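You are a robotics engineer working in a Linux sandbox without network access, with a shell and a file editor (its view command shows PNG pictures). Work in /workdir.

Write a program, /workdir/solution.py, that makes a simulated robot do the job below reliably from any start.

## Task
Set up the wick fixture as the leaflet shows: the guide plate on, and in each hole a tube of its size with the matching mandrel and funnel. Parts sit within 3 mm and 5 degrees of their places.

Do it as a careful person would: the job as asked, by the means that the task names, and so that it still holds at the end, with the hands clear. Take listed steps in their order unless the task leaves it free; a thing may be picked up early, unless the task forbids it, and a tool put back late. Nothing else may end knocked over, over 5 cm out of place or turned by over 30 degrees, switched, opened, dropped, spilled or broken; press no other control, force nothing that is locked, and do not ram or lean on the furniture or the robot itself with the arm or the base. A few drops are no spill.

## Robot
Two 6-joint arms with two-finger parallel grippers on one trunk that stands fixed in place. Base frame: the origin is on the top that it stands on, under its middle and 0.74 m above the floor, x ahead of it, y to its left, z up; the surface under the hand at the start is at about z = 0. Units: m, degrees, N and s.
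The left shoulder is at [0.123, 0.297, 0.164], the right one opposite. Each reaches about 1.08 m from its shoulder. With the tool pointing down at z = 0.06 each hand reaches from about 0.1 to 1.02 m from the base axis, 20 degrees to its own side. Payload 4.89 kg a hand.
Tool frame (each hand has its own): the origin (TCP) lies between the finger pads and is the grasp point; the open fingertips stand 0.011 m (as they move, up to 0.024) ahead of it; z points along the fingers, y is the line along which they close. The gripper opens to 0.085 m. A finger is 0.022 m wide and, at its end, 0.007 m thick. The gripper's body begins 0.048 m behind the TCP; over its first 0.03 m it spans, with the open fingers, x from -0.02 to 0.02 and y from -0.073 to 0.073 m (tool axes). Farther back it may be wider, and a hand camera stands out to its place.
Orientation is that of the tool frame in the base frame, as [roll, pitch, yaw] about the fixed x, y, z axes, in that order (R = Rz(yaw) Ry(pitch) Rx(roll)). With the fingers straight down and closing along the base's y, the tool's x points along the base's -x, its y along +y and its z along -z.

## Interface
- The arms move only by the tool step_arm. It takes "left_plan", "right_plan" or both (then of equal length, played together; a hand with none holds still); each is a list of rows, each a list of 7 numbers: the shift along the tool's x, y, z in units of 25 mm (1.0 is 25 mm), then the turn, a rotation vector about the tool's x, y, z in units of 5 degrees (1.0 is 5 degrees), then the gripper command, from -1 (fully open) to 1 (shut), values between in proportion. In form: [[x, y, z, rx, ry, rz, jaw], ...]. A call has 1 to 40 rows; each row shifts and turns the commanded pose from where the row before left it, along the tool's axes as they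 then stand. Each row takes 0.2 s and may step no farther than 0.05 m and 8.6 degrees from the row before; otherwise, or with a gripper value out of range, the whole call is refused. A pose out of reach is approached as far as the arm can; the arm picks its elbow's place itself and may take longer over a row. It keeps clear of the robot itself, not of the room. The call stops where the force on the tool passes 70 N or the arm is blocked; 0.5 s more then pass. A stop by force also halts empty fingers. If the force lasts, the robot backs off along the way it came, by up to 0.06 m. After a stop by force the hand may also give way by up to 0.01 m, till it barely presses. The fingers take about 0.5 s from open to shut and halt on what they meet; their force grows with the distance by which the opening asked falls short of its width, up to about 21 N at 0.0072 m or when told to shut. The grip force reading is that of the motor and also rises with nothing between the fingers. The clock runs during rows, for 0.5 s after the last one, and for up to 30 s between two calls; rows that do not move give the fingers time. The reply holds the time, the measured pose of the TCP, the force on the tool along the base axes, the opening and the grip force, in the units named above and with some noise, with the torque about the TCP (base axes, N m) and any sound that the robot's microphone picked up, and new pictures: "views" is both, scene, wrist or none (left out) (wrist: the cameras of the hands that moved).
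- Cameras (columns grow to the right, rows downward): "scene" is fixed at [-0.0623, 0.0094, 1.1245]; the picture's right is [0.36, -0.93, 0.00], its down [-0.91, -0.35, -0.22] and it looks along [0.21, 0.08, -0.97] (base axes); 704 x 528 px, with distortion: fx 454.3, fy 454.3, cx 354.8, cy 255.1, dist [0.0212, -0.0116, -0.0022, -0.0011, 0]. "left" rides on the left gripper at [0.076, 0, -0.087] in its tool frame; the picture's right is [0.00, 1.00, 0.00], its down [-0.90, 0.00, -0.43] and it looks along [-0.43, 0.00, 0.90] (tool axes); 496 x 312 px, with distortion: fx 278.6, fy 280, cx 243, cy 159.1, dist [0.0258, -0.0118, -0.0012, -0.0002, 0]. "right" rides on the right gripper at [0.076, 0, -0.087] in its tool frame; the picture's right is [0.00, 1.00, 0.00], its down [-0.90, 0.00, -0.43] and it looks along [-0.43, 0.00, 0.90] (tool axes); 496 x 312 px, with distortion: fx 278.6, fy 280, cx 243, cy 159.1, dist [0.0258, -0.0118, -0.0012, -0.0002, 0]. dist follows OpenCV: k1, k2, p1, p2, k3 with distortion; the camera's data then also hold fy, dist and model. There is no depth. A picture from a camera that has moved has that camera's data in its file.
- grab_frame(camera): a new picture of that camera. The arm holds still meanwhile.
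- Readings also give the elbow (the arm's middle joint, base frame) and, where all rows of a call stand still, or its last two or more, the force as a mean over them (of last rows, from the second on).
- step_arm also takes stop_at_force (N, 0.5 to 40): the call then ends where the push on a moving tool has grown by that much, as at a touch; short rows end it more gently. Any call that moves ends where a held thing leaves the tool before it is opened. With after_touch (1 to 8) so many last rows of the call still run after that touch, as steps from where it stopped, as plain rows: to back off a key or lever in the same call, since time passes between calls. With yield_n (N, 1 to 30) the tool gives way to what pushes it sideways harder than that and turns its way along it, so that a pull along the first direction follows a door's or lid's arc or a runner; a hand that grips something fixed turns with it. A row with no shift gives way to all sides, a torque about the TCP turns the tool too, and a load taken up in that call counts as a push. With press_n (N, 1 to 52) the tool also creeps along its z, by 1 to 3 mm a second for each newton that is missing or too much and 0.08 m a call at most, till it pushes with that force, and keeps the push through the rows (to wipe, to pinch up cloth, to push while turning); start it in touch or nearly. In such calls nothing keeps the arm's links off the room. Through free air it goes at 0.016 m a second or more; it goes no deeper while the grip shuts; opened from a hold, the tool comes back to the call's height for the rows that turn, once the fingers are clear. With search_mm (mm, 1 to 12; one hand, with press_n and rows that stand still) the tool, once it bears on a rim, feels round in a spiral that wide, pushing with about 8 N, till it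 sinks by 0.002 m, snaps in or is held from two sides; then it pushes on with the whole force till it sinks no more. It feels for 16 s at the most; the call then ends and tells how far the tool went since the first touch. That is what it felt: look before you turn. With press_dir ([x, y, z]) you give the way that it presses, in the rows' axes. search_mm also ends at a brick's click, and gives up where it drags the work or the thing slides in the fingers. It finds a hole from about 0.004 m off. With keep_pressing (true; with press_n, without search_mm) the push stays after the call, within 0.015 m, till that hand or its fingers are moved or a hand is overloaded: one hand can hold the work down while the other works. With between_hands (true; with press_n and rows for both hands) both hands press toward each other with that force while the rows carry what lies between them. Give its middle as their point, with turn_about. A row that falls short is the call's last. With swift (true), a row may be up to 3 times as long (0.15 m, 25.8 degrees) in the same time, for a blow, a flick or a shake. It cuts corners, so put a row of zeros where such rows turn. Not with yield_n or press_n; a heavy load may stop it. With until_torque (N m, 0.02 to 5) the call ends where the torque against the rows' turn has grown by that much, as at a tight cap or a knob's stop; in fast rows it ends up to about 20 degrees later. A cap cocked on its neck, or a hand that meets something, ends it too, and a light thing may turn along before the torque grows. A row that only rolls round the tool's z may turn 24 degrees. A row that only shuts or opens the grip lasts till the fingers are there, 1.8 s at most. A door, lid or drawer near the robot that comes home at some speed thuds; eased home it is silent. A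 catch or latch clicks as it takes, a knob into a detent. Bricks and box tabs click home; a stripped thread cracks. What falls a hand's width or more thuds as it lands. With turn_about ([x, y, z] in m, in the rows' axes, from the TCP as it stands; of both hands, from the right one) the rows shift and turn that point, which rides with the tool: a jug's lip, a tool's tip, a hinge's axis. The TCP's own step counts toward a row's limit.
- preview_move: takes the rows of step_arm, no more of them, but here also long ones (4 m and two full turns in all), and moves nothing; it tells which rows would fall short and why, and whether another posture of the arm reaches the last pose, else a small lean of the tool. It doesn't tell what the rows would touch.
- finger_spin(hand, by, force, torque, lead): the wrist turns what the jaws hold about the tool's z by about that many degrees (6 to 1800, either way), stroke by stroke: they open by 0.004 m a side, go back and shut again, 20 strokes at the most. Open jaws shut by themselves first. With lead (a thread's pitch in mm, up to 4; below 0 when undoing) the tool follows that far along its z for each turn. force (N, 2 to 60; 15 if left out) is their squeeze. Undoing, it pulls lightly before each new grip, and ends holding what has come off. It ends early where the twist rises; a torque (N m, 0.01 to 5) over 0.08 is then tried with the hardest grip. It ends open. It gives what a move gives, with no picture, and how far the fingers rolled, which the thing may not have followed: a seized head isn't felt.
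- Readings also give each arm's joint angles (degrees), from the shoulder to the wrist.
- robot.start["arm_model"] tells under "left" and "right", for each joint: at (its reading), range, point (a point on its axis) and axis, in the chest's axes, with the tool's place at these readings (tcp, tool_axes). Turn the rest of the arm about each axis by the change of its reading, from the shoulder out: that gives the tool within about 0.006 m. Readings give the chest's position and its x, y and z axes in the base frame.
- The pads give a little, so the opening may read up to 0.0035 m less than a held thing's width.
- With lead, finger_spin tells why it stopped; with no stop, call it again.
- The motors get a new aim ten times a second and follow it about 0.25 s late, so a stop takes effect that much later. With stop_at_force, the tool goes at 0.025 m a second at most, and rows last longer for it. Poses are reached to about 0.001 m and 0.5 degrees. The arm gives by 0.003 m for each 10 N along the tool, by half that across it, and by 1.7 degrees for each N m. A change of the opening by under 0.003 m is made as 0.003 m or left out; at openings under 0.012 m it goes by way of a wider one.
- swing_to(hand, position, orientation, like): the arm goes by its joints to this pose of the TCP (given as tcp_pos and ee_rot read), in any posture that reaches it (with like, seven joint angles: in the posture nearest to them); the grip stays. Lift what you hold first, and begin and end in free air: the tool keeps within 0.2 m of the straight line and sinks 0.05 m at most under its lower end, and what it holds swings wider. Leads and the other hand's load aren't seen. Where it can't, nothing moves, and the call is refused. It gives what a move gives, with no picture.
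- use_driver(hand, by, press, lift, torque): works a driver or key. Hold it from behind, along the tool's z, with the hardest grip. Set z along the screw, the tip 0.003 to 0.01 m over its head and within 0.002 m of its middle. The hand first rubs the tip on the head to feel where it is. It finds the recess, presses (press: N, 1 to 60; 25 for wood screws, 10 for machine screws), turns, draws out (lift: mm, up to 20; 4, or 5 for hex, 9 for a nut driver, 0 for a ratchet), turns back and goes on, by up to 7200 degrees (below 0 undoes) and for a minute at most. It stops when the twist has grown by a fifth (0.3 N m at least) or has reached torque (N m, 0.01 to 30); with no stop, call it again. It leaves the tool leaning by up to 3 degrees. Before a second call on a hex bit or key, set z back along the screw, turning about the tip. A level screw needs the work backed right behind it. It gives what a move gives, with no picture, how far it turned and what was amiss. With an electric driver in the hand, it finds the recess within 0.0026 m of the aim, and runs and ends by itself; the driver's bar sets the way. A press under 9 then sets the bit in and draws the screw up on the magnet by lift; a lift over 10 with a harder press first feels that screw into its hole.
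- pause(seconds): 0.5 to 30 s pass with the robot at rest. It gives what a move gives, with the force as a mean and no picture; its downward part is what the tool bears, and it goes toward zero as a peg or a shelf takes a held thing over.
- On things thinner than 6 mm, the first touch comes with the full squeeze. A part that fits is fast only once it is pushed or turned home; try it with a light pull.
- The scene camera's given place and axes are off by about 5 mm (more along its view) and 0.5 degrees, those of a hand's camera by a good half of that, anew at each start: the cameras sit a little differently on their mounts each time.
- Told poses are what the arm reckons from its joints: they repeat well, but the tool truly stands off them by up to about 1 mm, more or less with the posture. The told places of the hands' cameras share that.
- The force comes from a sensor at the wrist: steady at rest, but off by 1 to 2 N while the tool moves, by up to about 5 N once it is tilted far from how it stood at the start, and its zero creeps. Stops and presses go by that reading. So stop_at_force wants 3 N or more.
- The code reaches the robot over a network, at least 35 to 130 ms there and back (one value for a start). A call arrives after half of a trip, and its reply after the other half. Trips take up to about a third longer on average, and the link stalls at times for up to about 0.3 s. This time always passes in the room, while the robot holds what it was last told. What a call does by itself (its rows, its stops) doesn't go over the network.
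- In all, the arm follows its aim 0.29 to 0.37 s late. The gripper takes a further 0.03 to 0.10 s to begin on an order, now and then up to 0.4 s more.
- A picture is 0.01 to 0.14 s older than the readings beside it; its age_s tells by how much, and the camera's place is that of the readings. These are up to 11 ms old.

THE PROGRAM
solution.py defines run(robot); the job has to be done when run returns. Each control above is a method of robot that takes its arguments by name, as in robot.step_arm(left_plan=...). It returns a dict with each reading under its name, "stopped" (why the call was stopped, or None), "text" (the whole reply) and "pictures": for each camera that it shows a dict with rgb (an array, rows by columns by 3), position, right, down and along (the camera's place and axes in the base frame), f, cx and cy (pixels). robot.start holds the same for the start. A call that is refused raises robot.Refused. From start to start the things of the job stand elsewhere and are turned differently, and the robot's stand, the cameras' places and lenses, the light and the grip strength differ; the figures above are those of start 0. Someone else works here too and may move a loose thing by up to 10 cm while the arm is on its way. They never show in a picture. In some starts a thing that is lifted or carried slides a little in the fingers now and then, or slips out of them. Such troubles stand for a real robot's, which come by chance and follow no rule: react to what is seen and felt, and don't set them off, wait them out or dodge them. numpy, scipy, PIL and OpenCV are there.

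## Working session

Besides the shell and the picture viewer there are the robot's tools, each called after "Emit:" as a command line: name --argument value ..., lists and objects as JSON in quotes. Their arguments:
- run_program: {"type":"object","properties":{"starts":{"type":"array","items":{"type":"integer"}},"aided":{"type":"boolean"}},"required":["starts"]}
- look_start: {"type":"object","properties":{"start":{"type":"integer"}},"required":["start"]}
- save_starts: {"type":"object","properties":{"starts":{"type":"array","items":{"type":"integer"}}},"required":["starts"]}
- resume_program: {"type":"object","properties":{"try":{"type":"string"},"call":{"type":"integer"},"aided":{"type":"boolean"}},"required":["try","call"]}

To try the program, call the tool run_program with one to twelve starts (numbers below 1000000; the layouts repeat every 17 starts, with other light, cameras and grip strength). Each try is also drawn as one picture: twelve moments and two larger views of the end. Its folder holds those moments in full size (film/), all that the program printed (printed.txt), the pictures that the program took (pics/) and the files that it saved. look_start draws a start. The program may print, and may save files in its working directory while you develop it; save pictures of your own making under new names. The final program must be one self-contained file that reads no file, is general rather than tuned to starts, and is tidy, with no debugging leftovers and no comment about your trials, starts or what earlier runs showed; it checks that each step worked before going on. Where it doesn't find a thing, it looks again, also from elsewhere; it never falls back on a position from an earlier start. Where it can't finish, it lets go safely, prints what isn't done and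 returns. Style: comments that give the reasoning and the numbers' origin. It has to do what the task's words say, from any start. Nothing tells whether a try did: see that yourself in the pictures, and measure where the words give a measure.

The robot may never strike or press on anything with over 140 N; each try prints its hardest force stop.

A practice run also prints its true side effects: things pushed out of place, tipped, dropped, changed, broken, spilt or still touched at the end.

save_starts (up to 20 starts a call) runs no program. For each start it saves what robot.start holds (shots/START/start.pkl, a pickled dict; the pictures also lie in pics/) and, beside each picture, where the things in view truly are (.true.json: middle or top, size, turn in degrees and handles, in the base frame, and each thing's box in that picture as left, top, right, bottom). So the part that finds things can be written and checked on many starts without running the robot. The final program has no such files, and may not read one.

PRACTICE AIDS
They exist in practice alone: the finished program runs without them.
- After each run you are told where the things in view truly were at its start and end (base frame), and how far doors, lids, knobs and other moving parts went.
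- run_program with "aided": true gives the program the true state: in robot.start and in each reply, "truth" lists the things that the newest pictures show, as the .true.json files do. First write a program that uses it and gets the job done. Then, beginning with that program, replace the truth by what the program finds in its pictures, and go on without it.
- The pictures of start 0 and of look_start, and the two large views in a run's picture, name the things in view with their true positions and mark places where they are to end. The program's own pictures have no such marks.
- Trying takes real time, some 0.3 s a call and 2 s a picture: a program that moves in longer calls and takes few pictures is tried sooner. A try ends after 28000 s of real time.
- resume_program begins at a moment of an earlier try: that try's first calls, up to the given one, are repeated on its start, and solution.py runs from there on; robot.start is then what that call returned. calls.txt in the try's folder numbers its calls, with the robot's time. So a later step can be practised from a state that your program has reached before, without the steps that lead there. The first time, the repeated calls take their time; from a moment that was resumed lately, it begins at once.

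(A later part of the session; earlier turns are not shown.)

```bash
cd /workdir && cat dev/p2_vision.py
```

```text
# -------------------------------------------------------------------------- edge models

def line_edges(start, end, count):
    start, end = np.asarray(start, float), np.asarray(end, float)
    shares = (np.arange(count)[:, None] + 0.5) / count
    return np.hstack([start + shares * (end - start), np.tile(unit(end - start), (count, 1))])


def circle_edges(centre, radius, count):
    angle = np.arange(count) * 2 * np.pi / count
    radial = np.stack([np.cos(angle), np.sin(angle), 0 * angle], axis=1)
    return np.hstack([centre + radius * radial, np.cross(UP, radial)])


@dataclass
class Bar:
    """A flat bar with holes (place along it, diameter).  Edges are rows of point and tangent."""
    size: tuple
    holes: tuple = ()

    def top_edges(self):
        length, width = self.size[0] / 2, self.size[1] / 2
        edges = [line_edges((-length, side * width, 0), (length, side * width, 0), 40) for side in (-1, 1)]
        edges += [line_edges((side * length, -width, 0), (side * length, width, 0), 14) for side in (-1, 1)]
        return np.vstack(edges + [circle_edges((place, 0, 0), bore / 2, 16) for place, bore in self.holes])

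    def edges(self, eye):
        """What an eye at this place in the bar's frame sees: the top, and the foot of near sides."""
        top = self.top_edges()
        outward = np.isclose(np.abs(top[:, :2]), np.array(self.size[:2]) / 2) * np.sign(top[:, :2])
        near = (outward * (eye[:2] - top[:, :2])).sum(1) > 0
        return np.vstack([top, top[near] - (0, 0, self.size[2], 0, 0, 0)])


@dataclass
class Turned:
    """A round part standing on its origin: a profile of (height, radius), and such circles inside it."""
    profile: tuple
    inside: tuple = ()          # the first is its mouth
    shown_from: float = 0.0     # below this height it is inside a hole

    @property
    def length(self):
        return self.profile[-1][0]

    @property
    def radius(self):
        return max(radius for _, radius in self.profile)

    def radius_at(self, height):
        return np.interp(height, *np.transpose(self.profile), left=0, right=0)

    def sunk(self, depth):
        return Turned(self.profile, self.inside, depth)

    def edges(self, eye):
        # At its very outline a glossy part mirrors what is behind it, so it looks a little thinner.
        profile = [(height, radius - 0.35 * MM) for height, radius in self.profile]
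        edges = [circle_edges((0, 0, height), radius, 32) for height, radius in (profile[0], profile[-1])]
        distance, bearing = np.hypot(eye[0], eye[1]), np.arctan2(eye[1], eye[0])
        for (low, low_radius), (high, high_radius) in zip(profile, profile[1:]):
            # The outline of a cone is where its surface normal is square to the line of sight.
            cosine = (low_radius + (high_radius - low_radius) / (high - low) * (eye[2] - low)) / max(distance, MM)
            if abs(cosine) < 1:
                for angle in bearing + np.arccos(cosine) * np.array([-1, 1]):
                    radial = np.array([np.cos(angle), np.sin(angle), 0])
                    edges.append(line_edges(low * UP + low_radius * radial, high * UP + high_radius * radial,
                                            int(np.clip((high - low) / (1.5 * MM), 1, 45))))
            if low_radius == high_radius and low > 0:
                edges.append(circle_edges((0, 0, low), low_radius, 24))
        edges = np.vstack(edges)
        # Drop what the part itself hides, by stepping from each point toward the eye.
        sight = edges[:, None, :3] + unit(eye - edges[:, :3])[:, None] * np.geomspace(0.5, 40, 14)[:, None] * MM
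        hidden = (np.hypot(sight[..., 0], sight[..., 1]) < self.radius_at(sight[..., 2]) - 0.45 * MM).any(axis=1)
        edges = [edges[~hidden & (edges[:, 2] >= self.shown_from)]]
        for height, radius in self.inside if eye[2] > self.length else ():
            circle = circle_edges((0, 0, height), radius, 24)
            at_mouth = circle[:, :2] + (eye[:2] - circle[:, :2]) * (self.length - height) / (eye[2] - height)
            edges.append(circle[np.linalg.norm(at_mouth, axis=1) < self.inside[0][1] + 0.1 * MM])
        return np.vstack(edges)


@dataclass
class Ends:
    """The ends of a rod (0 is the pointed one, 1 the blunt one), as far as its point could reach."""
    rod: Turned
    which: tuple = (0, 1)

    def edges(self, eye):
        edges = self.rod.edges(eye)
        from_ends = np.abs(edges[:, 2:3] - np.multiply(self.which, self.rod.length))
        return edges[from_ends.min(axis=1) <= self.rod.profile[1][0]]


BLOCK = Bar(BLOCK_SIZE, tuple((seat, 0.0129 if wide else 0.0109) for seat, wide in zip(SEATS, SEAT_IS_WIDE)))
PLATE = Bar(PLATE_SIZE, BLOCK.holes + tuple((post, 0.0087) for post in POSTS))
RACK = Bar(RACK_SIZE)
# By kind and by whether it is the wide one.
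SHAPES = {
    ("tube", True): Turned(((0, 0.003), (0.013, 0.006), (0.110, 0.006)), ((0.110, 0.005),)),
    ("tube", False): Turned(((0, 0.003), (0.012, 0.005), (0.110, 0.005)), ((0.110, 0.004),)),
    ("mandrel", True): Turned(((0, 0.0013), (0.006, 0.0043), (0.125, 0.0043))),
    ("mandrel", False): Turned(((0, 0.0013), (0.006, 0.0033), (0.125, 0.0033))),
    ("funnel", True): Turned(((0, 0.010), (0.0125, 0.010), (0.022, 0.014), (0.032, 0.014)),
                             ((0.032, 0.0127), (0.0235, 0.0127), (0.0135, 0.0055))),
    ("funnel", False): Turned(((0, 0.009), (0.0130, 0.009), (0.022, 0.014), (0.032, 0.014)),
                              ((0.032, 0.0127), (0.0235, 0.0127), (0.0135, 0.0045))),
}


# ----------------------------------------------------------------------------- pictures

def camera_frame(picture):
    axes = np.column_stack([picture["right"], picture["down"], picture["along"]])
    matrix = frame(picture["position"])
    matrix[:3, :3] = Rotation.from_matrix(axes).as_matrix()
    return matrix


def edge_field(image, blur):
    """Edges as complex numbers: twice their direction, and a size that levels off toward 1.

    Doubling the angle makes dark-to-light and light-to-dark alike, which the metal parts need:
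    they mirror the room and may be either.  Logarithms make shade and full light alike.
    """
    level = cv2.GaussianBlur(np.log(image + 12), (0, 0), blur)
    slope = (cv2.Sobel(level, cv2.CV_32F, 1, 0) + 1j * cv2.Sobel(level, cv2.CV_32F, 0, 1)) * blur / 8
    return ((slope ** 2).sum(-1) / ((np.abs(slope) ** 2).sum(-1) + 0.07 ** 2)).astype(np.complex64)


@dataclass
class Mount:
    """Where a camera sits on its tool as told, and the step from there to where it really is."""
    told: np.ndarray
    fix: np.ndarray = field(default_factory=lambda: np.eye(4))


class View:
    """A hand-camera picture with its lens and place, and what of it the robot itself hides."""

    def __init__(self, picture, mount, opening):
        self.image = picture["rgb"].astype(np.float32)
        self.focal = np.array([picture["f"], picture.get("fy", picture["f"])])
        self.centre = np.array([picture["cx"], picture["cy"]])
        self.distortion = np.array(picture.get("dist", np.zeros(5)), float)
        self.told, self.mount = camera_frame(picture), mount
        self.tool = self.told @ inverse(mount.told)
        self.nearest = np.full(self.image.shape[:2], np.inf, np.float32)
        self.hide_hand(self.tool, opening)
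        self.fingers, self.nearest = self.nearest, np.full_like(self.nearest, np.inf)
        self.opening = opening
        self._fields = {}

    @property
    def camera(self):
        return self.told @ self.mount.fix

    def pixels(self, points):
        """Pixels of points in the camera's frame."""
        depth = np.maximum(points[..., 2], 0.01)
        # Far outside the picture the lens polynomial would fold back into it.
        x, y = np.clip(points[..., 0] / depth, -1.2, 1.2), np.clip(points[..., 1] / depth, -1.2, 1.2)
        k1, k2, p1, p2, k3 = self.distortion
        square = x * x + y * y
        radial = 1 + square * (k1 + square * (k2 + square * k3))
        return np.stack([x * radial + 2 * p1 * x * y + p2 * (square + 2 * x * x),
                         y * radial + 2 * p2 * x * y + p1 * (square + 2 * y * y)], axis=-1) * self.focal + self.centre

    def hide_balls(self, centres, radii):
        centres = apply(inverse(self.camera), centres)
        ring = circle_edges((0, 0, 0), 1.0, 16)[:, :3]
        for centre, radius in zip(centres, radii):
            if centre[2] > radius + 0.01:
                self._hide(apply(along_axis(centre, centre), 1.05 * radius * ring), centre[2])

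    def hide_hand(self, pose, opening):
        balls = hand_balls(opening)
        self.hide_balls(apply(pose, balls[:, :3]), balls[:, 3] + MM)

    def hide_solids(self, solids):
        for solid in solids:
            corners = np.array(list(itertools.product((-1, 1), repeat=3))) * solid.half
            rim = corners[:, None] + circle_edges((0, 0, 0), solid.radius, 8)[None, :, :3]
            points = apply(inverse(self.camera) @ solid.pose, rim.reshape(-1, 3))
            # Points along its chords stand in for corners that lie behind the camera.
            points = np.linspace(points, points[::-1], 9).reshape(-1, 3)
            points = points[points[:, 2] > 0.02]
            if len(points) > 2:
                self._hide(points, points[:, 2].min())

    def _hide(self, points, depth):
        patch = np.zeros(self.nearest.shape, np.uint8)
        cv2.fillConvexPoly(patch, cv2.convexHull(np.round(self.pixels(points)).astype(np.int32)), 1)
        np.minimum(self.nearest, depth, out=self.nearest, where=patch > 0)

    def shows(self, points):
        """Pixels of points in the camera's frame, their array index, and which are in plain view."""
        pixels = self.pixels(points)
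        rows, columns = self.nearest.shape
        inside = ((pixels >= 3) & (pixels <= (columns - 4, rows - 4))).all(-1) & (points[..., 2] > 0.02)
        index = np.round(pixels * inside[..., None]).astype(np.int32)
        index = index[..., 1], index[..., 0]
        depth = points[..., 2] - 3 * MM
        # The camera looks along the gap between the pads, so the fingers hide nothing in it.
        in_gap = np.abs(apply(self.mount.told @ self.mount.fix, points)[..., 1]) < self.opening / 2 + 1.5 * MM
        return pixels, index, inside & (self.nearest[index] > depth) & (in_gap | (self.fingers[index] > depth))

    def trace(self, poses, edges):
        """Like shows(), with unit normals, for edges at one or many poses in the camera's frame."""
        turn = np.swapaxes(poses[..., :3, :3], -1, -2)
        points = edges[:, :3] @ turn + poses[..., None, :3, 3]
        pixels, index, shown = self.shows(points)
        tangents = unit(self.pixels(points + 0.1 * MM * edges[:, 3:] @ turn) - pixels)
        return pixels, index, shown, tangents[..., ::-1] * (1, -1)

    def field(self, blur):
        if blur not in self._fields:
            self._fields[blur] = edge_field(self.image, blur)
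        return self._fields[blur]

    def find_edges(self, pixels, normals, reach):
        """For each pixel, the offset along its normal to the best edge near it, and its contrast (0 to 1)."""
        offsets = np.arange(-np.ceil(reach) - 1.5, np.ceil(reach) + 1.6, 0.5)
        line = pixels[:, None] + offsets[:, None] * normals[:, None]
        across = normals[:, None, ::-1] * (1, -1)
        profile = np.mean([cv2.remap(self.image, (line + side * across).astype(np.float32), None, cv2.INTER_CUBIC,
                                     borderMode=cv2.BORDER_REPLICATE) for side in (-0.8, 0, 0.8)], axis=0)
        slope = np.linalg.norm(profile[:, 3:] - profile[:, :-3], axis=-1)
        level = (profile[:, 3:] + profile[:, :-3]).mean(-1)[:, 1:-1] / 2
        offsets = offsets[2:-2][:-1] + 0.25
        before, here, after = slope[:, :-2], slope[:, 1:-1], slope[:, 2:]
        contrast = here / (here + 0.12 * level + 5) * ((here >= before) & (here > after))
        best = np.argmax(contrast * np.exp(-0.5 * (offsets / reach) ** 2), axis=1)
        pick = np.arange(len(pixels)), best
        bend = np.minimum((before + after - 2 * here)[pick], -1e-6)
        return offsets[best] + np.clip(0.25 * (before - after)[pick] / bend, -0.25, 0.25), contrast[pick]


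# ------------------------------------------------------------------ fitting models to pictures

def best_match(views, shape, poses, blur=1.5, stay=0.0):
    """Of many poses near one another, the one whose edges the pictures bear out best, and its score.

    A score is 1 for an outline that lies wholly on clear edges, and about 0 on bare table.
    stay is the score that a pose loses by lying 10 mm or more from the middle one.
    """
    poses = np.asarray(poses)
    total, count, in_sight = np.zeros((3, len(poses)))
    for view in views:
        in_camera = inverse(view.camera) @ poses
        edges = shape.edges(inverse(in_camera[len(poses) // 2])[:3, 3])
        _, index, shown, normals = view.trace(in_camera, edges)
        total += (shown * (view.field(blur)[index] * (normals[..., 0] - 1j * normals[..., 1]) ** 2).real).sum(1)
        count, in_sight = count + shown.sum(1), np.maximum(in_sight, shown.mean(1))
    # A pose must not gain by being mostly out of sight.
    scores = total / np.maximum(count, 1) * np.minimum(in_sight / 0.7, 1)
    moved = (poses - poses[len(poses) // 2])[:, :3] @ np.column_stack([edges[::10, :3], np.ones(len(edges[::10]))]).T
    best = np.argmax(scores - stay * np.minimum(np.linalg.norm(moved, axis=1).mean(1) / 0.010, 1))
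    return poses[best], float(scores[best])


def around(pose, pivot=None, **spans):
    """A grid of poses about one; spans are (half range, step) for x, y, z, yaw, pitch in pivot's frame."""
    pivot = pose if pivot is None else pivot
    axes = [np.arange(-round(span / step), round(span / step) + 1) * step
            for span, step in (spans.get(name, (0, 1)) for name in ("x", "y", "z", "yaw", "pitch", "roll"))]
    return pivot @ tools(np.array(list(itertools.product(*axes)))) @ FINGERS_DOWN @ inverse(pivot) @ pose


def align(views, shape, in_camera, spread, reaches):
    """Adjust numbers till the shape's edges lie on the pictures' edges.

    in_camera(numbers, view) gives the shape's pose in that camera; spread is how far each number
    may be from zero.  Returns the numbers and the share of shown edge that was found within a pixel.
    """
    spread = np.asarray(spread, float)
    scaled = np.zeros(len(spread))
    for reach in reaches:
        found = []
        for view in views:
            pose = in_camera(scaled * spread, view)
            edges = shape.edges(inverse(pose)[:3, 3])
            pixels, _, shown, normals = view.trace(pose, edges)
            if shown.any():
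                offsets, contrast = view.find_edges(pixels[shown], normals[shown], reach)
                found.append((view, edges[shown, :3], pixels[shown] + offsets[:, None] * normals[shown],
                              normals[shown], contrast))
        if sum(len(match[1]) for match in found) < 20:
            return scaled * spread, 0.0

        def misfit(numbers):
            return np.concatenate([((view.pixels(apply(in_camera(numbers * spread, view), points)) - target)
                                    * normals).sum(1) for view, points, target, normals, _ in found])

        contrast = np.concatenate([match[4] for match in found])
        error = misfit(scaled)
        slopes = np.stack([(misfit(scaled + 0.01 * one) - error) / 0.01 for one in np.eye(len(spread))], axis=1)
        step = np.zeros(len(spread))
        for _ in range(8):
            # Edges count by their contrast, and fade out where they disagree with the rest.
            weight = contrast ** 2 / (1 + ((error + slopes @ step) / (0.5 * reach)) ** 2) ** 2
            step = -np.linalg.solve(slopes.T * weight @ slopes + np.eye(len(spread)),
                                    slopes.T * weight @ error + scaled)
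        scaled += step
    return scaled * spread, float(np.mean((np.abs(misfit(scaled)) < 1.0) & (contrast > 0.4)))


def fit(views, shape, pose, spread, pivot=None, reaches=(3, 2, 1.5, 1.5)):
    """Refine a pose; spread is in mm and degrees along pivot's axes."""
    pivot = pose if pivot is None else pivot
    rest = inverse(pivot) @ pose

    def in_camera(step, view):
        return inverse(view.camera) @ pivot @ nudge(step) @ rest

    step, support = align(views, shape, in_camera, np.multiply(spread, [MM] * 3 + [1] * 3), reaches)
    return pivot @ nudge(step) @ rest, support


def settle(views, shape, grid, spread, pivot=None):
    """The best of a grid of poses, refined, with a score sharp enough to choose between such results."""
    pose, _ = best_match(views, shape, grid, stay=0.03)
    pose, _ = fit(views, shape, pose, spread, pivot)
    return best_match(views, shape, [pose], blur=1.0)


def calibrate(views, block):
    """Find from pictures of the block how one camera really sits, and where that arm finds the block."""
    mount = views[0].mount

    def in_camera(numbers, view):
        return inverse(view.told @ mount.fix @ nudge(numbers[6:])) @ block @ nudge(numbers[:6])

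    # The block lies flat at a known height; the camera is told to 3 mm and 0.3 degrees.
    spread = [10 * MM, 10 * MM, 0.1 * MM, 0.02, 0.02, 3.0] + [3 * MM] * 3 + [0.4] * 3
    numbers, support = align(views, BLOCK, in_camera, spread, (9, 7, 5, 3, 2, 1.5, 1.5))
    mount.fix = mount.fix @ nudge(numbers[6:])
    return block @ nudge(numbers[:6]), support
```

```bash
cd /workdir && cat runs/048_start112/printed.txt | head -60; wc -l runs/048_start112/calls.txt; cat dev/build.sh
```

```text
plate: stopped in row 11 (left hand): the held thing left the tool; the commanded pose is now the measured one
plate: the plate is not to be found
plate: the plate is not to be found
plate: the plate is not to be found
plate: the plate is not to be found
plate: the plate is not to be found
plate: the plate is not to be found
plate: the plate is not to be found
plate: the plate is not to be found
plate: the plate is not to be found
Not in place: tube, tube, tube, tube, mandrel, mandrel, mandrel, mandrel, plate, wide funnel, wide funnel, narrow funnel, narrow funnel
1295 runs/048_start112/calls.txt
#!/bin/bash
# build.sh dev ['{"max":3,"tube":0.3}'] | final
cd /workdir/dev
if [ "$1" = final ]; then cat p[0-9]_*.py | grep -v '#D$' > ../solution.py; else cat p[0-9]_*.py devlog.py | sed "s/^INJECT = None #INJ/INJECT = ${2:-None}/" | sed "s/^RESUME = None #RES/RESUME = ${3:-None}/" > ../solution.py; fi
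python -m py_compile ../solution.py && wc -l ../solution.py; rm -rf ../__pycache__
```

```bash
cd /workdir && cat dev/p3_hand.py dev/p4_search.py
```

```text
# ------------------------------------------------------------------------------ moving a hand

ROOM_MARGIN = 0.012     # on the way; the places of things are known to a few millimetres
ROBOT_MARGIN = 0.005    # the model of the robot's own limits is good to about 4 mm
FULLY_OPEN = 0.085
STRIDE = 0.045          # a row may step 0.05 m


def between(start, end, stride, turn):
    """Even steps from one row of x, y, z, yaw, pitch, roll to another, without the first."""
    count = max(np.linalg.norm((end - start)[:3]) / stride, np.linalg.norm((end - start)[3:]) / turn, 1)
    return np.linspace(start, end, int(np.ceil(count)) + 1)[1:]


class Hand:
    """One arm with its gripper and camera."""

    def __init__(self, robot, side):
        self.robot, self.side = robot, side
        self.arm = Arm(robot.start["arm_model"][side]["point"][0])
        self._read(robot.start)
        self.aim = self.pose.copy()     # the commanded pose, from which the next rows count
        self.mount = Mount(inverse(self.pose) @ camera_frame(robot.start["pictures"][side]))
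        self.asked_opening = FULLY_OPEN
        self.block = None               # where this arm finds the fixture; each arm errs in its own way

    def _read(self, reply):
        roll, pitch, yaw = reply[self.side + "_ee_rot"]
        self.pose = frame(reply[self.side + "_tcp_pos"], yaw, pitch, roll)
        self.opening = reply[self.side + "_gripper_width"]
        self.force = np.array(reply[self.side + "_wrist_force"])

    def _rows(self, poses):
        steps = inverse(np.concatenate([self.aim[None], poses[:-1]])) @ poses
        turns = Rotation.from_matrix(steps[:, :3, :3]).as_rotvec(degrees=True)
        jaw = np.full((len(poses), 1), 1 - 2 * self.asked_opening / FULLY_OPEN)
        return np.hstack([steps[:, :3, 3] / 0.025, turns / 5, jaw]).tolist()

    def _play(self, poses, **options):
        reply = self.robot.step_arm(**{self.side + "_plan": self._rows(poses)}, **options)
        self._read(reply)
        self.aim = poses[-1].copy()
        return reply

    def coordinates(self, pose):
        """x, y, z, yaw, pitch, roll, with the yaw counted the way the last joint can turn."""
        yaw, pitch, roll = tool_angles(pose)
        bearing = np.degrees(self.arm.bearing(apply(pose, (0, 0, -Arm.REACH_BACK)))[0])
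        return np.array([*pose[:3, 3], bearing + wrap(yaw - bearing), pitch, roll])

    def _way(self, corners, stride):
        rows, last = [], self.coordinates(self.aim)
        for corner in corners:
            # The arm lags 0.3 s, so a still row keeps it from cutting the corner and lets it settle.
            rows += [*between(last, corner, stride, 8.0), corner]
            last = corner
        return tools(np.array(rows))

    def can_follow(self, corners):
        poses = self._way(corners, STRIDE)
        poses = poses[::-int(np.ceil(len(poses) / 40))][::-1]
        return "fall short" not in self.robot.preview_move(**{self.side + "_plan": self._rows(poses)})["text"]

    def follow(self, corners, stride=STRIDE):
        """Go through free air from corner to corner (rows of coordinates), stride metres a row."""
        poses = self._way(corners, stride)
        for first in range(0, len(poses), 40):
            self._arrive(poses[first:first + 40])
        if np.linalg.norm((poses[-1] - self.pose)[:3, 3]) > 1.5 * MM:
            self._arrive(poses[[-1, -1]])

    def _arrive(self, poses):
        reply = self._play(poses)
        error = inverse(self.aim) @ self.pose
        off, turn = np.linalg.norm(error[:3, 3]), Rotation.from_matrix(error[:3, :3]).as_rotvec(degrees=True)
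        if reply["stopped"] or off > 15 * MM or np.linalg.norm(turn) > 3:
            self.aim = self.pose.copy()
            raise Setback(reply["stopped"] or f"the {self.side} arm was held up on its way")
        # Each move lands about 0.3 mm and 0.3 degrees off, at random, so a running mean tells where
        # the command really is.  A larger miss is real: rows count in axes that are known no better.
        self.aim = self.aim @ nudge(np.r_[error[:3, 3] * (1.0 if off > 1.5 * MM else 0.3), 0.3 * turn])

    def line_to(self, pose, stride=0.03):
        start, end = self.coordinates(self.aim), self.coordinates(pose)
        end[3] = start[3] + wrap(end[3] - start[3])
        self.follow([end], stride)

    def feel(self, shift, force, stride=4 * MM):
        """Shift slowly till the push grows by force; tells whether the whole way was free."""
        start = self.aim
        count = int(np.clip(np.ceil(np.linalg.norm(shift) / stride), 1, 40))
        poses = np.array([shifted(start, np.multiply(shift, row / count)) for row in range(1, count + 1)])
        if not self._play(poses, stop_at_force=force)["stopped"]:
            return True
        way = unit(np.asarray(shift, float))
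        self.aim = shifted(start, way * (way @ (self.pose - start)[:3, 3]))
        return False

    def search(self, force, width):
        """Press straight down and feel round in a spiral till what is held sinks."""
        self._play(np.array([self.aim] * 2), press_n=force, search_mm=width / MM, press_dir=(-self.aim[2, :3]).tolist())
        self.aim = self.pose.copy()

    def rock(self, upright, pivot, force):
        """Press straight down and rock about a point, out from upright and back, till what is held sinks.

        The turns of the spiral are 0.6 degrees apart, which is the play of a tube at the block,
        and those on the way back lie between them.
        """
        start = shifted(upright, pivot - apply(upright @ inverse(self.pose), pivot))
        slopes = 0.25 * np.sqrt(np.arange(112))
        tilts = slopes * np.exp(2j * np.pi * slopes / 0.6)
        poses = np.array([turned_about(start, pivot, (tilt.real, tilt.imag, 0)) for tilt in np.r_[tilts, -tilts[::-1]]])
        for first in range(0, len(poses), 8):
            reply = self._play(poses[first:first + 8], press_n=force, press_dir=(-self.aim[2, :3]).tolist())
            if reply["stopped"] or (self.aim - self.pose)[2, 3] > 3 * MM:
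                break
        dbg("  rocked", first + 8, self.force)  #D
        self.aim = self.pose.copy() if reply["stopped"] else shifted(self.aim, (self.pose - self.aim)[2, 3] * UP)

    def wipe(self, shift, force):
        """Shift sideways while pressing straight down."""
        poses = np.array([shifted(self.aim, shift * share) for share in np.linspace(0, 1, 12)])
        self._play(poses, press_n=force, press_dir=(-self.aim[2, :3]).tolist())
        self.aim = self.pose.copy()

    def grip(self, opening):
        self.asked_opening = opening
        self._play(self.aim[None])

    @property
    def holding(self):
        """Fingers that were told to shut stay open by at least the thinnest part's 6.6 mm."""
        return self.asked_opening == 0 and self.opening > 0.004

    def look(self):
        return View(self.robot.grab_frame(camera=self.side)["pictures"][self.side], self.mount, self.opening)


def route(start, goal, gaps, caution):
    """Corners of a clear way between two rows of coordinates, or None.

    gaps(poses) gives the gaps to the room and to the robot.  Near its ends a way may be as tight
    as they are; with more caution (0 to 1) it gets away from the robot sooner and farther.
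    Plain ways are tried first; then trees are grown from both ends till they meet.
    """
    ends = np.array([start, goal])
    end_gaps = np.array(gaps(tools(ends)))
    margins = np.array([[ROOM_MARGIN], [ROBOT_MARGIN + 0.05 * caution]])
    widening = np.array([0.1, 0.1 + 0.4 * caution])[:, None, None]
    scale = np.array([1, 1, 1, 0.0015, 0.003, 0.003])       # metres that a degree counts for

    def clear(first, second):
        rows = between(first, second, 0.010, 3.0)
        from_ends = np.linalg.norm((rows[:, None] - ends) * scale, axis=-1)
        needed = np.minimum(margins, (end_gaps[:, None] - 2 * MM + widening * from_ends).min(-1))
        return bool((np.array(gaps(tools(rows))) > needed).all())

    def straighten(corners):
        way, here = [], 0
        while here < len(corners) - 1:
            here = next(there for there in range(len(corners) - 1, here, -1)
                        if there == here + 1 or clear(corners[here], corners[there]))
            way.append(corners[here])
        return way

    if clear(start, goal):
        return [goal]
    for height in max(start[2], goal[2]) + np.array([0.001, 0.03, 0.06, 0.10, 0.15, 0.22]):
        corners = [start, np.r_[start[:2], height, start[3:]], np.r_[goal[:2], height, goal[3:]], goal]
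        if all(clear(*leg) for leg in zip(corners, corners[1:])):
            return straighten(corners)

    chance = np.random.default_rng(0)
    low = ends.min(0) - (0.12, 0.12, 0.03, 30, 0, 0)
    high = ends.max(0) + (0.20, 0.12, 0.20, 30, 0, 0)
    trees = [[start]], [[goal]]
    for attempt in range(500):
        own, other = trees[attempt % 2], trees[1 - attempt % 2]
        sample = chance.uniform(low, high)
        branch = min(own, key=lambda way: np.linalg.norm((way[-1] - sample) * scale))
        step = sample - branch[-1]
        corner = branch[-1] + step * min(1.0, chance.uniform(0.03, 0.2) / np.linalg.norm(step * scale))
        if clear(branch[-1], corner):
            own.append(branch + [corner])
            meeting = min(other, key=lambda way: np.linalg.norm((way[-1] - corner) * scale))
            if clear(corner, meeting[-1]):
                corners = own[-1] + meeting[::-1]
                return straighten(corners[::-1] if attempt % 2 else corners)
    return None


# ------------------------------------------------------------------- searching the whole table

CELL = 3 * MM           # two pixels of a survey picture
CORNER = np.array([-0.20, -0.76])
CELLS = (540, 360)      # rows along y, columns along x: all that the arms can reach ahead


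def from_above(views, height, measure):
    """Map measure(image) onto a level plane: its mean over the views that see each cell, and which are seen."""
    rows, columns = np.indices(CELLS)
    plane = np.stack([CORNER[0] + CELL * columns, CORNER[1] + CELL * rows, np.full(CELLS, height)], axis=-1)
    total, count = 0, np.zeros(CELLS, np.float32)
    for view in views:
        pixels, _, shown = view.shows(apply(inverse(view.camera), plane))
        # Blur first, so that a close picture's fine detail is not sampled at random.
        blur = 0.4 * CELL * view.focal[0] / max(view.camera[2, 3] - height, 0.05)
        flat = cv2.remap(cv2.GaussianBlur(view.image, (0, 0), blur), pixels.astype(np.float32), None,
                         cv2.INTER_LINEAR, borderMode=cv2.BORDER_REPLICATE)
        total, count = total + shown * measure(flat), count + shown
    return total / np.maximum(count, 1), (count > 0).astype(np.float32)


def peaks(scores, count, apart):
    """Indices of the highest local maxima, at least apart metres from each other."""
    scores, found = scores.copy(), []
    rows, columns = np.indices(CELLS)
    for _ in range(count):
        row, column = np.unravel_index(scores.argmax(), CELLS)
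        found.append((row, column))
        scores[np.hypot(rows - row, columns - column) < apart / CELL] = -np.inf
    return found


def cell_place(cell):
    return CORNER + CELL * np.array(cell[::-1])


def edge_map(views, height):
    return from_above(views, height, lambda flat: edge_field(flat, 1.0))


def bar_candidates(edge_maps, edges, height, count):
    """The places on a map of edges where an outline fits best."""
    found, seen = map(fft.fft2, edge_maps)
    best, best_yaw = np.full(CELLS, -1.0), np.zeros(CELLS)
    for yaw in range(0, 180, 2):
        points, tangents = (apply(frame(yaw=yaw), part) for part in np.hsplit(edges, 2))
        cells = tuple(np.round(-points[:, 1::-1] / CELL).astype(int).T)
        template, where = np.zeros(CELLS, np.complex64), np.zeros(CELLS, np.float32)
        np.add.at(template, cells, -(tangents[:, 0] - 1j * tangents[:, 1]) ** 2)
        np.add.at(where, cells, 1)
        # Up to a quarter of the outline may be hidden without loss.
        scores = (fft.ifft2(found * fft.fft2(template)).real
                  / np.maximum(fft.ifft2(seen * fft.fft2(where)).real, 0.75 * len(edges)))
        best_yaw[scores > best] = yaw
        best = np.maximum(best, scores)
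    return [frame((*cell_place(cell), height), best_yaw[cell]) for cell in peaks(best, count, 0.025)]


def find_bars(views, shape):
    """Poses and scores of a bar lying on the table, best first, each at a place of its own."""
    def score(pose):
        # The cameras' errors set the pictures some millimetres apart, which blurs holes and ends but not a long
        # edge like the table's.  So each picture is matched on its own, and the best two count.
        grid = around(pose, x=(0.006, 0.0015), y=(0.006, 0.0015), yaw=(1, 1))
        return float(np.mean(sorted(best_match([view], shape, grid)[1] for view in views)[-2:]))

    matches = [best_match(views, shape, around(pose, x=(0.006, 0.002), y=(0.004, 0.002), yaw=(2, 1)))
               for pose in bar_candidates(edge_map(views, shape.size[2]), shape.top_edges(), shape.size[2], 24)]
    found = []
    for pose, _ in sorted(matches, key=lambda match: -match[1]):
        if all((np.abs(inverse(other) @ pose)[:2, 3] > shape.size[:2]).any() for other in found):
            found.append(pose)
    return sorted(((pose, score(pose)) for pose in found), key=lambda match: -match[1])


def lying(shape, place, yaw, slope=None):
    """The pose of a round part on its side, its middle over place and its top toward yaw.

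    slope is how far that top is raised; left out, it rests on the table alone, which tips a funnel.
    """
    if slope is None:
        slope = 10 if shape.profile[-1][1] > shape.profile[1][1] else 0
    rise, run = np.sin(np.radians(slope)), np.cos(np.radians(slope))
    height = max(radius * run + (shape.length / 2 - along) * rise for along, radius in shape.profile)
    return frame((*place[:2], height), yaw, 90 - slope) @ frame((0, 0, -shape.length / 2))


def level_at(shape, pose):
    """The level frame at the middle of a fallen part, with x toward its top."""
    return frame(apply(pose, shape.length / 2 * UP), heading(pose[:2, 2]))


def find_fallen_rods(views, earlier, shape):
    """Rough poses of a rod that lies or leans where the earlier pictures show none, best first."""
    outline = Bar((shape.length, 2 * shape.radius, 0)).top_edges()
    matches = []
    for height in shape.radius + np.array([0, 0.018, RACK_SIZE[2], PLATE_TOP]):
        (now, seen), (before, seen_before) = edge_map(views, height), edge_map(earlier, height)
        for level in bar_candidates(((now - before) * seen_before, seen), outline, height, 16):
            pose = level @ frame(pitch=90) @ frame((0, 0, -shape.length / 2))
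            pose, score = best_match(views, shape, around(pose, level, y=(0.004, 0.001), yaw=(3, 1.5)))
            matches.append((pose, score - max(best_match(earlier, shape, [pose])[1], 0)))
    found = []
    for pose, score in sorted(matches, key=lambda match: -match[1]):
        offsets = [(level_at(shape, pose) - level_at(shape, other))[:2, 3] for other in found]
        if score > 0.15 and all(np.linalg.norm(offset) > 0.04 for offset in offsets):
            found.append(pose)
            dbg("   fallen", level_at(shape, pose), score)  #D
    return found


def fit_fallen_rod(views, shape, pose, flat):
    """A fallen rod's pose and score.  Its sides fit either way round, so its ends alone tell which is the point."""
    def refined(pose):
        spread = (3, 2, 0.1, 0.05, 0.2, 2) if flat else (3, 2, 2, 0.05, 2, 2)
        return fit(views, shape, pose, spread, level_at(shape, pose))[0]

    def score_of_ends(pose):
        # Each end is found on its own in each picture: a pixel's error in length would blur the choice.
        return sum(best_match([view], Ends(shape, (end,)), around(pose, z=(0.003, 0.0005)), blur=0.7)[1]
                   for view in views for end in (0, 1))

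    free = {} if flat else dict(z=(0.006, 0.002), pitch=(4.5, 1.5))
    pose, _ = best_match(views, shape, around(pose, level_at(shape, pose), y=(0.003, 0.001), yaw=(3, 1), **free))
    pose, ends, ways = refined(pose), Ends(shape), []
    for way in (pose, pose @ frame(shape.length * UP, roll=180)):
        way = refined(best_match(views, shape, around(way, z=(0.030, 0.002)))[0])
        ways.append(refined(best_match(views, ends, around(way, z=(0.008, 0.0005)), blur=1.0)[0]))
    dbg("   ends", flat, [round(best_match(views, ends, [way], blur=0.7)[1], 2) for way in ways], [round(best_match(views, shape, [way], blur=1.0)[1], 2) for way in ways])  #D
    return best_match(views, shape, [max(ways, key=score_of_ends)], blur=1.0)


def match_fallen_rod(views, shape, guess, bars):
    """The pose and score of a rod within a few centimetres of a guess: on the table, on a bar, or leaning."""
    level = level_at(shape, guess)
    cores = [Solid(bar.pose, tuple(np.subtract(bar.half, 2 * MM))) for bar in bars]

    def best_of(rests, count, flat):
        grids = [around(rest, level, x=(0.024, 0.008), y=(0.012, 0.002), yaw=(12, 2)) for rest in rests]
        rough = sorted((best_match(views, shape, grid, blur=2.0) for grid in grids), key=lambda match: -match[1])
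        fits = [fit_fallen_rod(views, shape, pose, flat) for pose, _ in rough[:count]]
        # With more freedom any outline fits a little better, so a leaning pose has to fit clearly better.
        return [(pose, score + 0.05 * flat) for pose, score in fits
                if gap_to_solids(apply(pose, np.linspace(0, shape.length, 12)[:, None] * UP)[None], MM, cores)[0] > 0]

    floors = [0] + [bar.pose[2, 3] + bar.half[2] for bar in bars
                    if (np.abs(inverse(bar.pose) @ level)[:2, 3] < np.add(bar.half[:2], 0.015)).all()]
    rests = [lying(shape, level[:3, 3], heading(level[:2, 0]), slope) for slope in range(-50, 51, 5)]
    level_rests = [shifted(rests[len(rests) // 2], floor * UP) for floor in floors]
    matches = best_of(level_rests, 3, flat=True) + best_of(rests, 3, flat=False)
    if not matches:
        return guess, 0.0
    pose, _ = max(matches, key=lambda match: match[1])
    # Any long edge passes for a rod's side, so its ends count as much.
    _, of_ends = best_match(views, Ends(shape), [pose], blur=0.7)
    _, of_whole = best_match(views, shape, [pose], blur=1.0)
    return pose, (of_ends + of_whole) / 2


# How far from grey a colour has to be to count.  A funnel's is so deep that copper can be left out;
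# print is paler, and more so in bright light.
DEEP, PALE = 0.8, 0.2


def tint(image, red, least):
    """How red, or else how blue, each pixel is; what is greyer than least gives 0."""
    reds, greens, blues = np.moveaxis(image, -1, 0)
    excess = reds + 0.4 * blues - (1.4 + least) * greens if red else blues - (1 + least) * (greens + reds) / 2
    return np.clip(4 * excess / (reds + greens + blues + 40), 0, 1)


def spot_map(views, height, red, size, least):
    """Spots of a colour at a height, less their surroundings, so that a large coloured thing gives none."""
    colour, _ = from_above(views, height, lambda flat: tint(flat, red, least))
    return ndimage.gaussian_filter(colour, size / CELL) - 2 * ndimage.gaussian_filter(colour, 4 * size / CELL)


def funnel_candidates(views, wide, count):
    """Places and strengths of spots like a funnel: the wide ones are red, the narrow ones blue."""
    spots = spot_map(views, 0.018, wide, 0.008, DEEP)
    return [(cell_place(cell), spots[cell]) for cell in peaks(spots, count, 0.025)]


# The funnels printed on the leaflet: height up the sheet, and places across it (mm) of red and blue ones.
PRINTED = ((67, (-93, -159), (-115, -137)), (101, (57, -7), (35, 14)), (128, (117,), (158,)))


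def find_leaflet(views):
    """The frame at the middle of the leaflet's foot, with x to its back, and the share of its spots seen."""
    marks = []
    for height, *places in PRINTED:
        for red, across in zip((True, False), places):
            points = apply(frame(pitch=SHEET_LEAN), [(0, place * MM, height * MM) for place in across])
            spots = np.clip(spot_map(views, points[0, 2] + 2 * MM, red, 0.005, PALE), 0, None)
            # A faint spot counts almost as much as a real funnel, so it is their number that tells.
            marks += [(point, np.tanh(spots / 0.05)) for point in points]
    best = np.eye(4), 0.0
    for yaw in np.arange(-45, 45.1, 1.0):
        scores = np.mean([np.roll(spots, np.round(-apply(frame(yaw=yaw), point)[1::-1] / CELL).astype(int), (0, 1))
                          for point, spots in marks], axis=0)
        if scores.max() > best[1]:
            best = frame((*cell_place(np.unravel_index(scores.argmax(), CELLS)), 0), yaw), float(scores.max())
    return best
```

```bash
cd /workdir && cat dev/p5_place.py
```

```text
# ---------------------------------------------------------------- what is known of the table

@dataclass(eq=False)
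class Part:
    kind: str
    wide: bool              # None for a rod till the fingers have measured it
    pose: np.ndarray
    seat: int = None        # which of SEATS it has been put in; the plate counts as in seat 0
    held: np.ndarray = None                         # its pose in the tool frame while it is gripped
    tried: list = field(default_factory=list)       # the plans made for it so far

    @property
    def shape(self):
        return PLATE if self.kind == "plate" else SHAPES[self.kind, self.wide is not False]

    @property
    def width(self):
        return PLATE_SIZE[1] if self.kind == "plate" else 2 * self.shape.radius

    @property
    def middle(self):
        return apply(self.pose, (0, 0, 0 if self.kind == "plate" else self.shape.length / 2))

    @property
    def is_rod(self):
        return self.kind in ("tube", "mandrel")

    @property
    def fallen(self):
        return self.kind != "plate" and lean(self.pose) > 10

    @property
    def is_lump(self):
        """A funnel on its side is about as long as it is wide, so the jaws can take it from any direction."""
        return self.kind == "funnel" and abs(self.pose[2, 2]) < 0.98

    @property
    def span(self):
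        """The most that it can measure between the jaws: for a lump, from its rim aslant to its socket."""
        return np.hypot(self.shape.length, self.shape.radius + self.shape.radius_at(0)) if self.is_lump else self.width

    @property
    def opening(self):
        """The fingers' opening on the way to it and back: less room to spare where it may lie in a corner."""
        return self.span + 2 * (0.005 if self.fallen else 0.009)

    @property
    def approach(self):
        """From how far above its grasp the hand goes straight down."""
        return 0.045 if self.fallen else KINDS[self.kind].grip_depth + HOVER

    @contextmanager
    def supposed_at(self, pose):
        """For a while, count the part at a pose, and then again where it last rested."""
        rested, self.pose = self.pose, pose
        try:
            yield
        finally:
            self.pose = rested

    def __str__(self):
        return {True: "wide ", False: "narrow ", None: ""}[self.wide] + self.kind

    def solid(self):
        if self.kind == "plate":
            return bar_solid(self.pose, PLATE_SIZE)
        return cylinder(*apply(self.pose, [(0, 0, 0), (0, 0, self.shape.length)]), self.shape.radius)

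    def balls(self, pose):
        """Rows of x, y, z, radius that fill the part at this pose."""
        if self.kind == "plate":
            centres = list(itertools.product(np.linspace(-0.115, 0.115, 20), (-0.012, 0, 0.012), [-0.005]))
            radii = np.full(len(centres), 0.0065)
        else:
            radius, length = self.shape.radius, self.shape.length
            heights = np.linspace(radius, length - radius, int(length / radius))
            centres, radii = heights[:, None] * UP, np.full(len(heights), 1.1 * radius)
        return np.column_stack([apply(pose, centres), radii])

    def gap(self, pose, solids):
        balls = self.balls(pose)
        return gap_to_solids(balls[None, :, :3], balls[:, 3], solids)[0]


def leaflet_solids(leaflet):
    """The sheet in strips, each as thick as the stand behind it, and the stand's foot."""
    strip = SHEET_HEIGHT / 6
    sheet = [Solid(leaflet @ frame(pitch=SHEET_LEAN) @ frame((0.025, 0, (row + 0.5) * strip + 2 * MM)),
                   (0.027, SHEET_WIDTH / 2, strip / 2)) for row in range(6)]
    return sheet + [Solid(leaflet @ frame((0.6 * STAND_DEPTH, 0, 0.04)), (0.4 * STAND_DEPTH, SHEET_WIDTH / 2, 0.04))]


def rack_holes(rack):
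    return [rack @ frame((seat, 0, RACK_FLOOR - RACK_SIZE[2])) for seat in SEATS]


def copper(views, rack):
    """How much redder than blue the rods in a rack look."""
    points = np.vstack([apply(hole, np.linspace(0.05, 0.10, 12)[:, None] * UP) for hole in rack_holes(rack)])
    colours = []
    for view in views:
        _, index, shown = view.shows(apply(inverse(view.camera), points))
        colours.append(view.image[index][shown])
    red, green, blue = np.vstack(colours).T
    return float(np.mean((red - blue) / (red + green + blue + 40)))


PARKED = (0.44, 0.50, 0.36, 0, 0)
# Where the left hand takes its survey pictures (x, y, z, yaw, pitch); the right one mirrors it.
# All are above the leaflet.  The second round sees what the arms and the leaflet hide in the first.
ROUNDS = (((0.38, 0.52, 0.36, 0, 35), (0.50, 0.45, 0.36, 0, 20), (0.44, 0.12, 0.36, 0, 10), (0.32, 0.14, 0.36, 0, 35)),
          ((0.30, 0.58, 0.36, -20, 35), (0.56, 0.52, 0.36, 0, 15), (0.58, 0.30, 0.36, 0, 15),
           (0.30, 0.28, 0.34, -70, 10), (0.20, 0.14, 0.33, -20, 30), (0.34, -0.04, 0.33, 0, 30)))
# Yaw, pitch and distance from the block for calibrating a camera: as varied as the leaflet leaves room for.
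OVER_BLOCK = ((0, 35, 0.19), (50, 0, 0.15), (0, -20, 0.20), (-40, 0, 0.26), (-110, 0, 0.15), (-40, 0, 0.14))


class Workplace:
    """The two hands, and the things that they have to find and keep clear of."""

    def __init__(self, robot):
        self.hands = [Hand(robot, side) for side in ("left", "right")]
        self.troubles = Setback, robot.Refused
        self.leaflet = self.block = None
        self.racks, self.parts, self.first_views = [], [], []

    def room(self, without=()):
        """Everything on the table as solids; what has not been found yet may be anywhere."""
        # The table is 1.2 m wide with the fixture in its middle, and furniture stands 0.2 m off its end.
        middle, half = (0.0, 0.68) if self.block is None else (self.block[1, 3], 0.77)
        solids = [Solid(frame((0.9, middle + side * (half + 0.5), 0)), (0.65, 0.5, 0.55)) for side in (-1, 1)]
        if self.leaflet is None:
            return solids + [Solid(frame((0.80, 0, 0)), (0.45, 1.0, 0.27))]
        # It ends some 0.16 m behind the stand's middle; things as tall as the leaflet stand beyond.
        beyond = Solid(frame(self.leaflet[:3, 3] + (0.78, 0, 0)), (0.50, 1.5, 0.27))
        solids += leaflet_solids(self.leaflet) + [beyond]
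        if not self.parts:
            return solids       # till the parts are found, the hands stay above the tallest of them
        feet = apply(self.block, [(post, 0, 0) for post in POSTS])
        solids += self.bars() + [cylinder(foot, foot + (PIN_TOP - BLOCK_SIZE[2]) * UP, 0.006) for foot in feet]
        return solids + [part.solid() for part in self.parts if part not in without]

    def other(self, hand):
        return self.hands[1 - self.hands.index(hand)]

    def station(self, hand, station):
        x, y, z, yaw, pitch = station
        return tool((x, y * hand.arm.inward, z), yaw * hand.arm.inward, pitch)

    def gap(self, hand, poses, opening, without=(), load=None):
        """For each pose, the least gap to anything while the other arm is parked."""
        other = self.other(hand)
        robot = MAST + other.arm.solids(self.station(other, PARKED), FULLY_OPEN)
        room_gap, robot_gap = hand.arm.gaps(np.asarray(poses), opening, self.room(without), robot, load)
        return np.minimum(room_gap, robot_gap)

    def go(self, hand, pose, without=(), load=None):
        """Bring a hand to a pose by a clear way."""
        other = self.other(hand)
        room, robot = self.room(without), MAST + other.arm.solids(other.pose, other.opening)
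        # The robot has the last word on how near it may come to itself; if it objects, keep farther off.
        for caution in (0.0, 0.25, 0.5, 1.0):
            way = route(hand.coordinates(hand.aim), hand.coordinates(pose),
                        lambda poses: hand.arm.gaps(poses, hand.opening, room, robot, load), caution)
            if way is not None and hand.can_follow(way):
                return hand.follow(way)
            dbg("   no way", hand.side, caution, way is None)  #D
        raise NoWay(f"the {hand.side} arm finds no clear way")

    def park(self, hand):
        pose = self.station(hand, PARKED)
        if np.linalg.norm((hand.aim - pose)[:3]) > 0.02:
            self.go(hand, pose)

    def call(self, hand):
        """Give the table to this hand."""
        self.park(self.other(hand))

    def look(self, hand, without=()):
        """A picture in which whatever stands in front of other things is marked, save these parts."""
        view, other = hand.look(), self.other(hand)
        # Of its own arm, a camera can see the links from the base to the forearm.
        view.hide_solids(MAST[:4] + hand.arm.solids(hand.pose, hand.opening, 0.01)[:5]
                         + other.arm.solids(other.pose, other.opening, 0.01)[:-1])
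        view.hide_hand(other.pose, other.opening)
        if self.leaflet is not None:
            view.hide_solids(leaflet_solids(self.leaflet))
        for part in self.parts:
            if part not in without and part.kind != "plate":
                balls = part.balls(part.pose)
                view.hide_balls(balls[:, :3], balls[:, 3])
        return view

    def look_from(self, hand, pose, without=()):
        """A picture from an empty hand, its fingers out of the way."""
        self.go(hand, pose)
        if hand.asked_opening < FULLY_OPEN:
            hand.grip(FULLY_OPEN)
        return self.look(hand, without)

    def look_at(self, hand, target, pitches, without=(), earlier=(), dislike=lambda sights: 0, drop=0.0):
        """A picture of a point from the best free place; none if there is no such place.

        It is taken from another side than the earlier ones.  dislike rates lines of sight, and
        the other hand keeps room to go down by drop.
        """
        choices = np.array(list(itertools.product(range(-180, 180, 10), pitches, (0.21, 0.25, 0.30))))
        poses = tools(np.column_stack([np.zeros((len(choices), 3)), choices[:, :2], np.zeros(len(choices))]))
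        cameras = poses @ hand.mount.told
        sights = cameras[:, :3, 2]
        poses[:, :3, 3] = target - cameras[:, :3, 3] - choices[:, 2:] * sights
        # With the wrist near the arm's own axis, the elbow swings far for a small move.
        wrists = np.linalg.norm((poses[:, :3, 3] - Arm.REACH_BACK * poses[:, :3, 2] - hand.arm.base)[:, :2], axis=1)
        costs = (dislike(sights) + 20 * choices[:, 2] + 0.05 * np.abs(choices[:, 1] - pitches[0])
                 + 30 * np.maximum(0.25 - wrists, 0))
        for view in earlier:
            costs[sights @ view.camera[:3, 2] > np.cos(np.radians(28))] = np.inf
        other = self.other(hand)
        robot = MAST + [solid for depth in (0, drop)
                        for solid in other.arm.solids(shifted(other.pose, -depth * UP), other.opening)]
        costs[np.min(hand.arm.gaps(poses, FULLY_OPEN, self.room(), robot), axis=0) < 1.5 * ROOM_MARGIN] = np.inf
        for index in np.argsort(costs)[:min(np.isfinite(costs).sum(), 12):4]:
            with suppress(NoWay):
                return [self.look_from(hand, poses[index], without)]
        return []

    def look_round(self, hand, stations, without=()):
        self.call(hand)
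        views = []
        for station in stations:
            with suppress(NoWay):
                views.append(self.look_from(hand, self.station(hand, station), without))
        return views

    def survey(self):
        """Find everything, and learn how both cameras sit."""
        for hand in self.hands:
            if hand.aim[2, 3] < PARKED[2]:
                hand.line_to(shifted(hand.aim, (PARKED[2] - hand.aim[2, 3]) * UP))
        # The hand that is farther out on its own side parks first.
        hands = sorted(self.hands, key=lambda hand: hand.aim[1, 3] * hand.arm.inward)
        views = []
        # The least scores lie between what a thing and what its nearest likeness give.  A doubtful find calls for
        # the second round; after that, less has to do for a thing in shade, and the close looks will test it.
        for stations, strictness in zip(ROUNDS, (1.0, 0.7)):
            for hand in hands:
                views += self.look_round(hand, stations)
            try:
                if self.block is None:
                    self.find_fixture(views, hands[::-1], strictness)
                return self.find_parts(views, strictness)
            except Setback as setback:
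                dbg("survey setback", setback)  #D
                failure = setback
        raise failure

    def find_fixture(self, views, hands, strictness):
        # The leaflet comes first, as its straight edges could pass for the block.
        if self.leaflet is None:
            leaflet, share = find_leaflet(views)
            dbg("leaflet", leaflet, share)  #D
            if share < 0.7 * strictness:        # the real funnels could pass for four of its ten spots
                raise Setback("the leaflet was not found")
            self.leaflet = leaflet
            for view in views:
                view.hide_solids(leaflet_solids(leaflet))
        block, score = find_bars(views, BLOCK)[0]
        dbg("block", block, score)  #D
        if score < 0.65 * strictness:
            raise Setback("the fixture was not found")
        for hand in hands:
            hand.block = self.calibrate(hand, block)
        self.block = hands[0].block

    def calibrate(self, hand, block):
        """Turning and tilting the hand over the block tells the camera's own error from the block's place."""
        self.call(hand)
        side = hand.arm.inward
        poses = np.array([tool(block[:3, 3], side * yaw, pitch) @ frame((0, 0, -ahead))
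                          for yaw, pitch, ahead in OVER_BLOCK])
        views = []
        for pose in poses[self.gap(hand, poses, FULLY_OPEN) > ROBOT_MARGIN]:
            with suppress(NoWay):
                views.append(self.look_from(hand, pose))
        if len(views) < 3:
            raise Setback(f"the {hand.side} hand cannot look at the fixture")
        block, _ = best_match(views, BLOCK, around(block, x=(0.008, 0.002), y=(0.008, 0.002), yaw=(2, 1)), blur=3)
        block, support = calibrate(views, block)
        dbg("calibrated", hand.side, len(views), block, support, hand.mount.fix)  #D
        if support < 0.6:
            raise Setback("the fixture does not look as it should")
        return block

    def bars(self):
        return [bar_solid(self.block, BLOCK_SIZE)] + [bar_solid(rack, RACK_SIZE) for rack in self.racks]

    def of_table(self, views):
        """Copies of views with the block and the racks marked, which hide funnels and look much like the plate."""
        views = copy.deepcopy(views)
        for view in views:
            view.hide_solids(self.bars())
        return views

    def find_parts(self, views, strictness):
        # Long straight edges abound, so a rack is known by the rods that stand in it.
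        stem = SHAPES["tube", False].sunk(RACK_SIZE[2])
        racks = [(np.mean([best_match(views, stem, around(hole, x=(0.003, 0.001), y=(0.003, 0.001)), blur=1.0)[1]
                           for hole in rack_holes(rack)]), rack) for rack, _ in find_bars(views, RACK)[:6]]
        racks = sorted(racks, key=lambda pair: -pair[0])
        dbg("racks", np.array([r[0] for r in racks]), *[r[1] for r in racks[:2]], [copper(views, r[1]) for r in racks[:2]])  #D
        if len(racks) < 2 or racks[1][0] < 0.4 * strictness:
            raise Setback("the racks were not found")
        racks = sorted((rack for _, rack in racks[:2]), key=lambda rack: -copper(views, rack))
        parts = [Part(kind, None, hole) for kind, rack in zip(("tube", "mandrel"), racks) for hole in rack_holes(rack)]
        self.racks, self.first_views = racks, views
        views = self.of_table(views)
        plates = [(pose, score) for pose, score in find_bars(views, PLATE)
                  if np.linalg.norm((pose - self.block)[:2, 3]) > 0.04]
        dbg("plate", plates[0][0], [round(s, 2) for _, s in plates[:3]])  #D
        if not plates or plates[0][1] < 0.5 * strictness:
            raise Setback("the guide plate was not found")
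        parts.append(Part("plate", None, plates[0][0]))
        for wide in (True, False):
            for place, strength in funnel_candidates(views, wide, 2):
                dbg("funnel", wide, place, strength)  #D
                if strength < 0.15 * strictness:
                    raise Setback("a funnel was not found")
                parts.append(Part("funnel", wide, frame((*place, 0))))
        self.parts = parts
```

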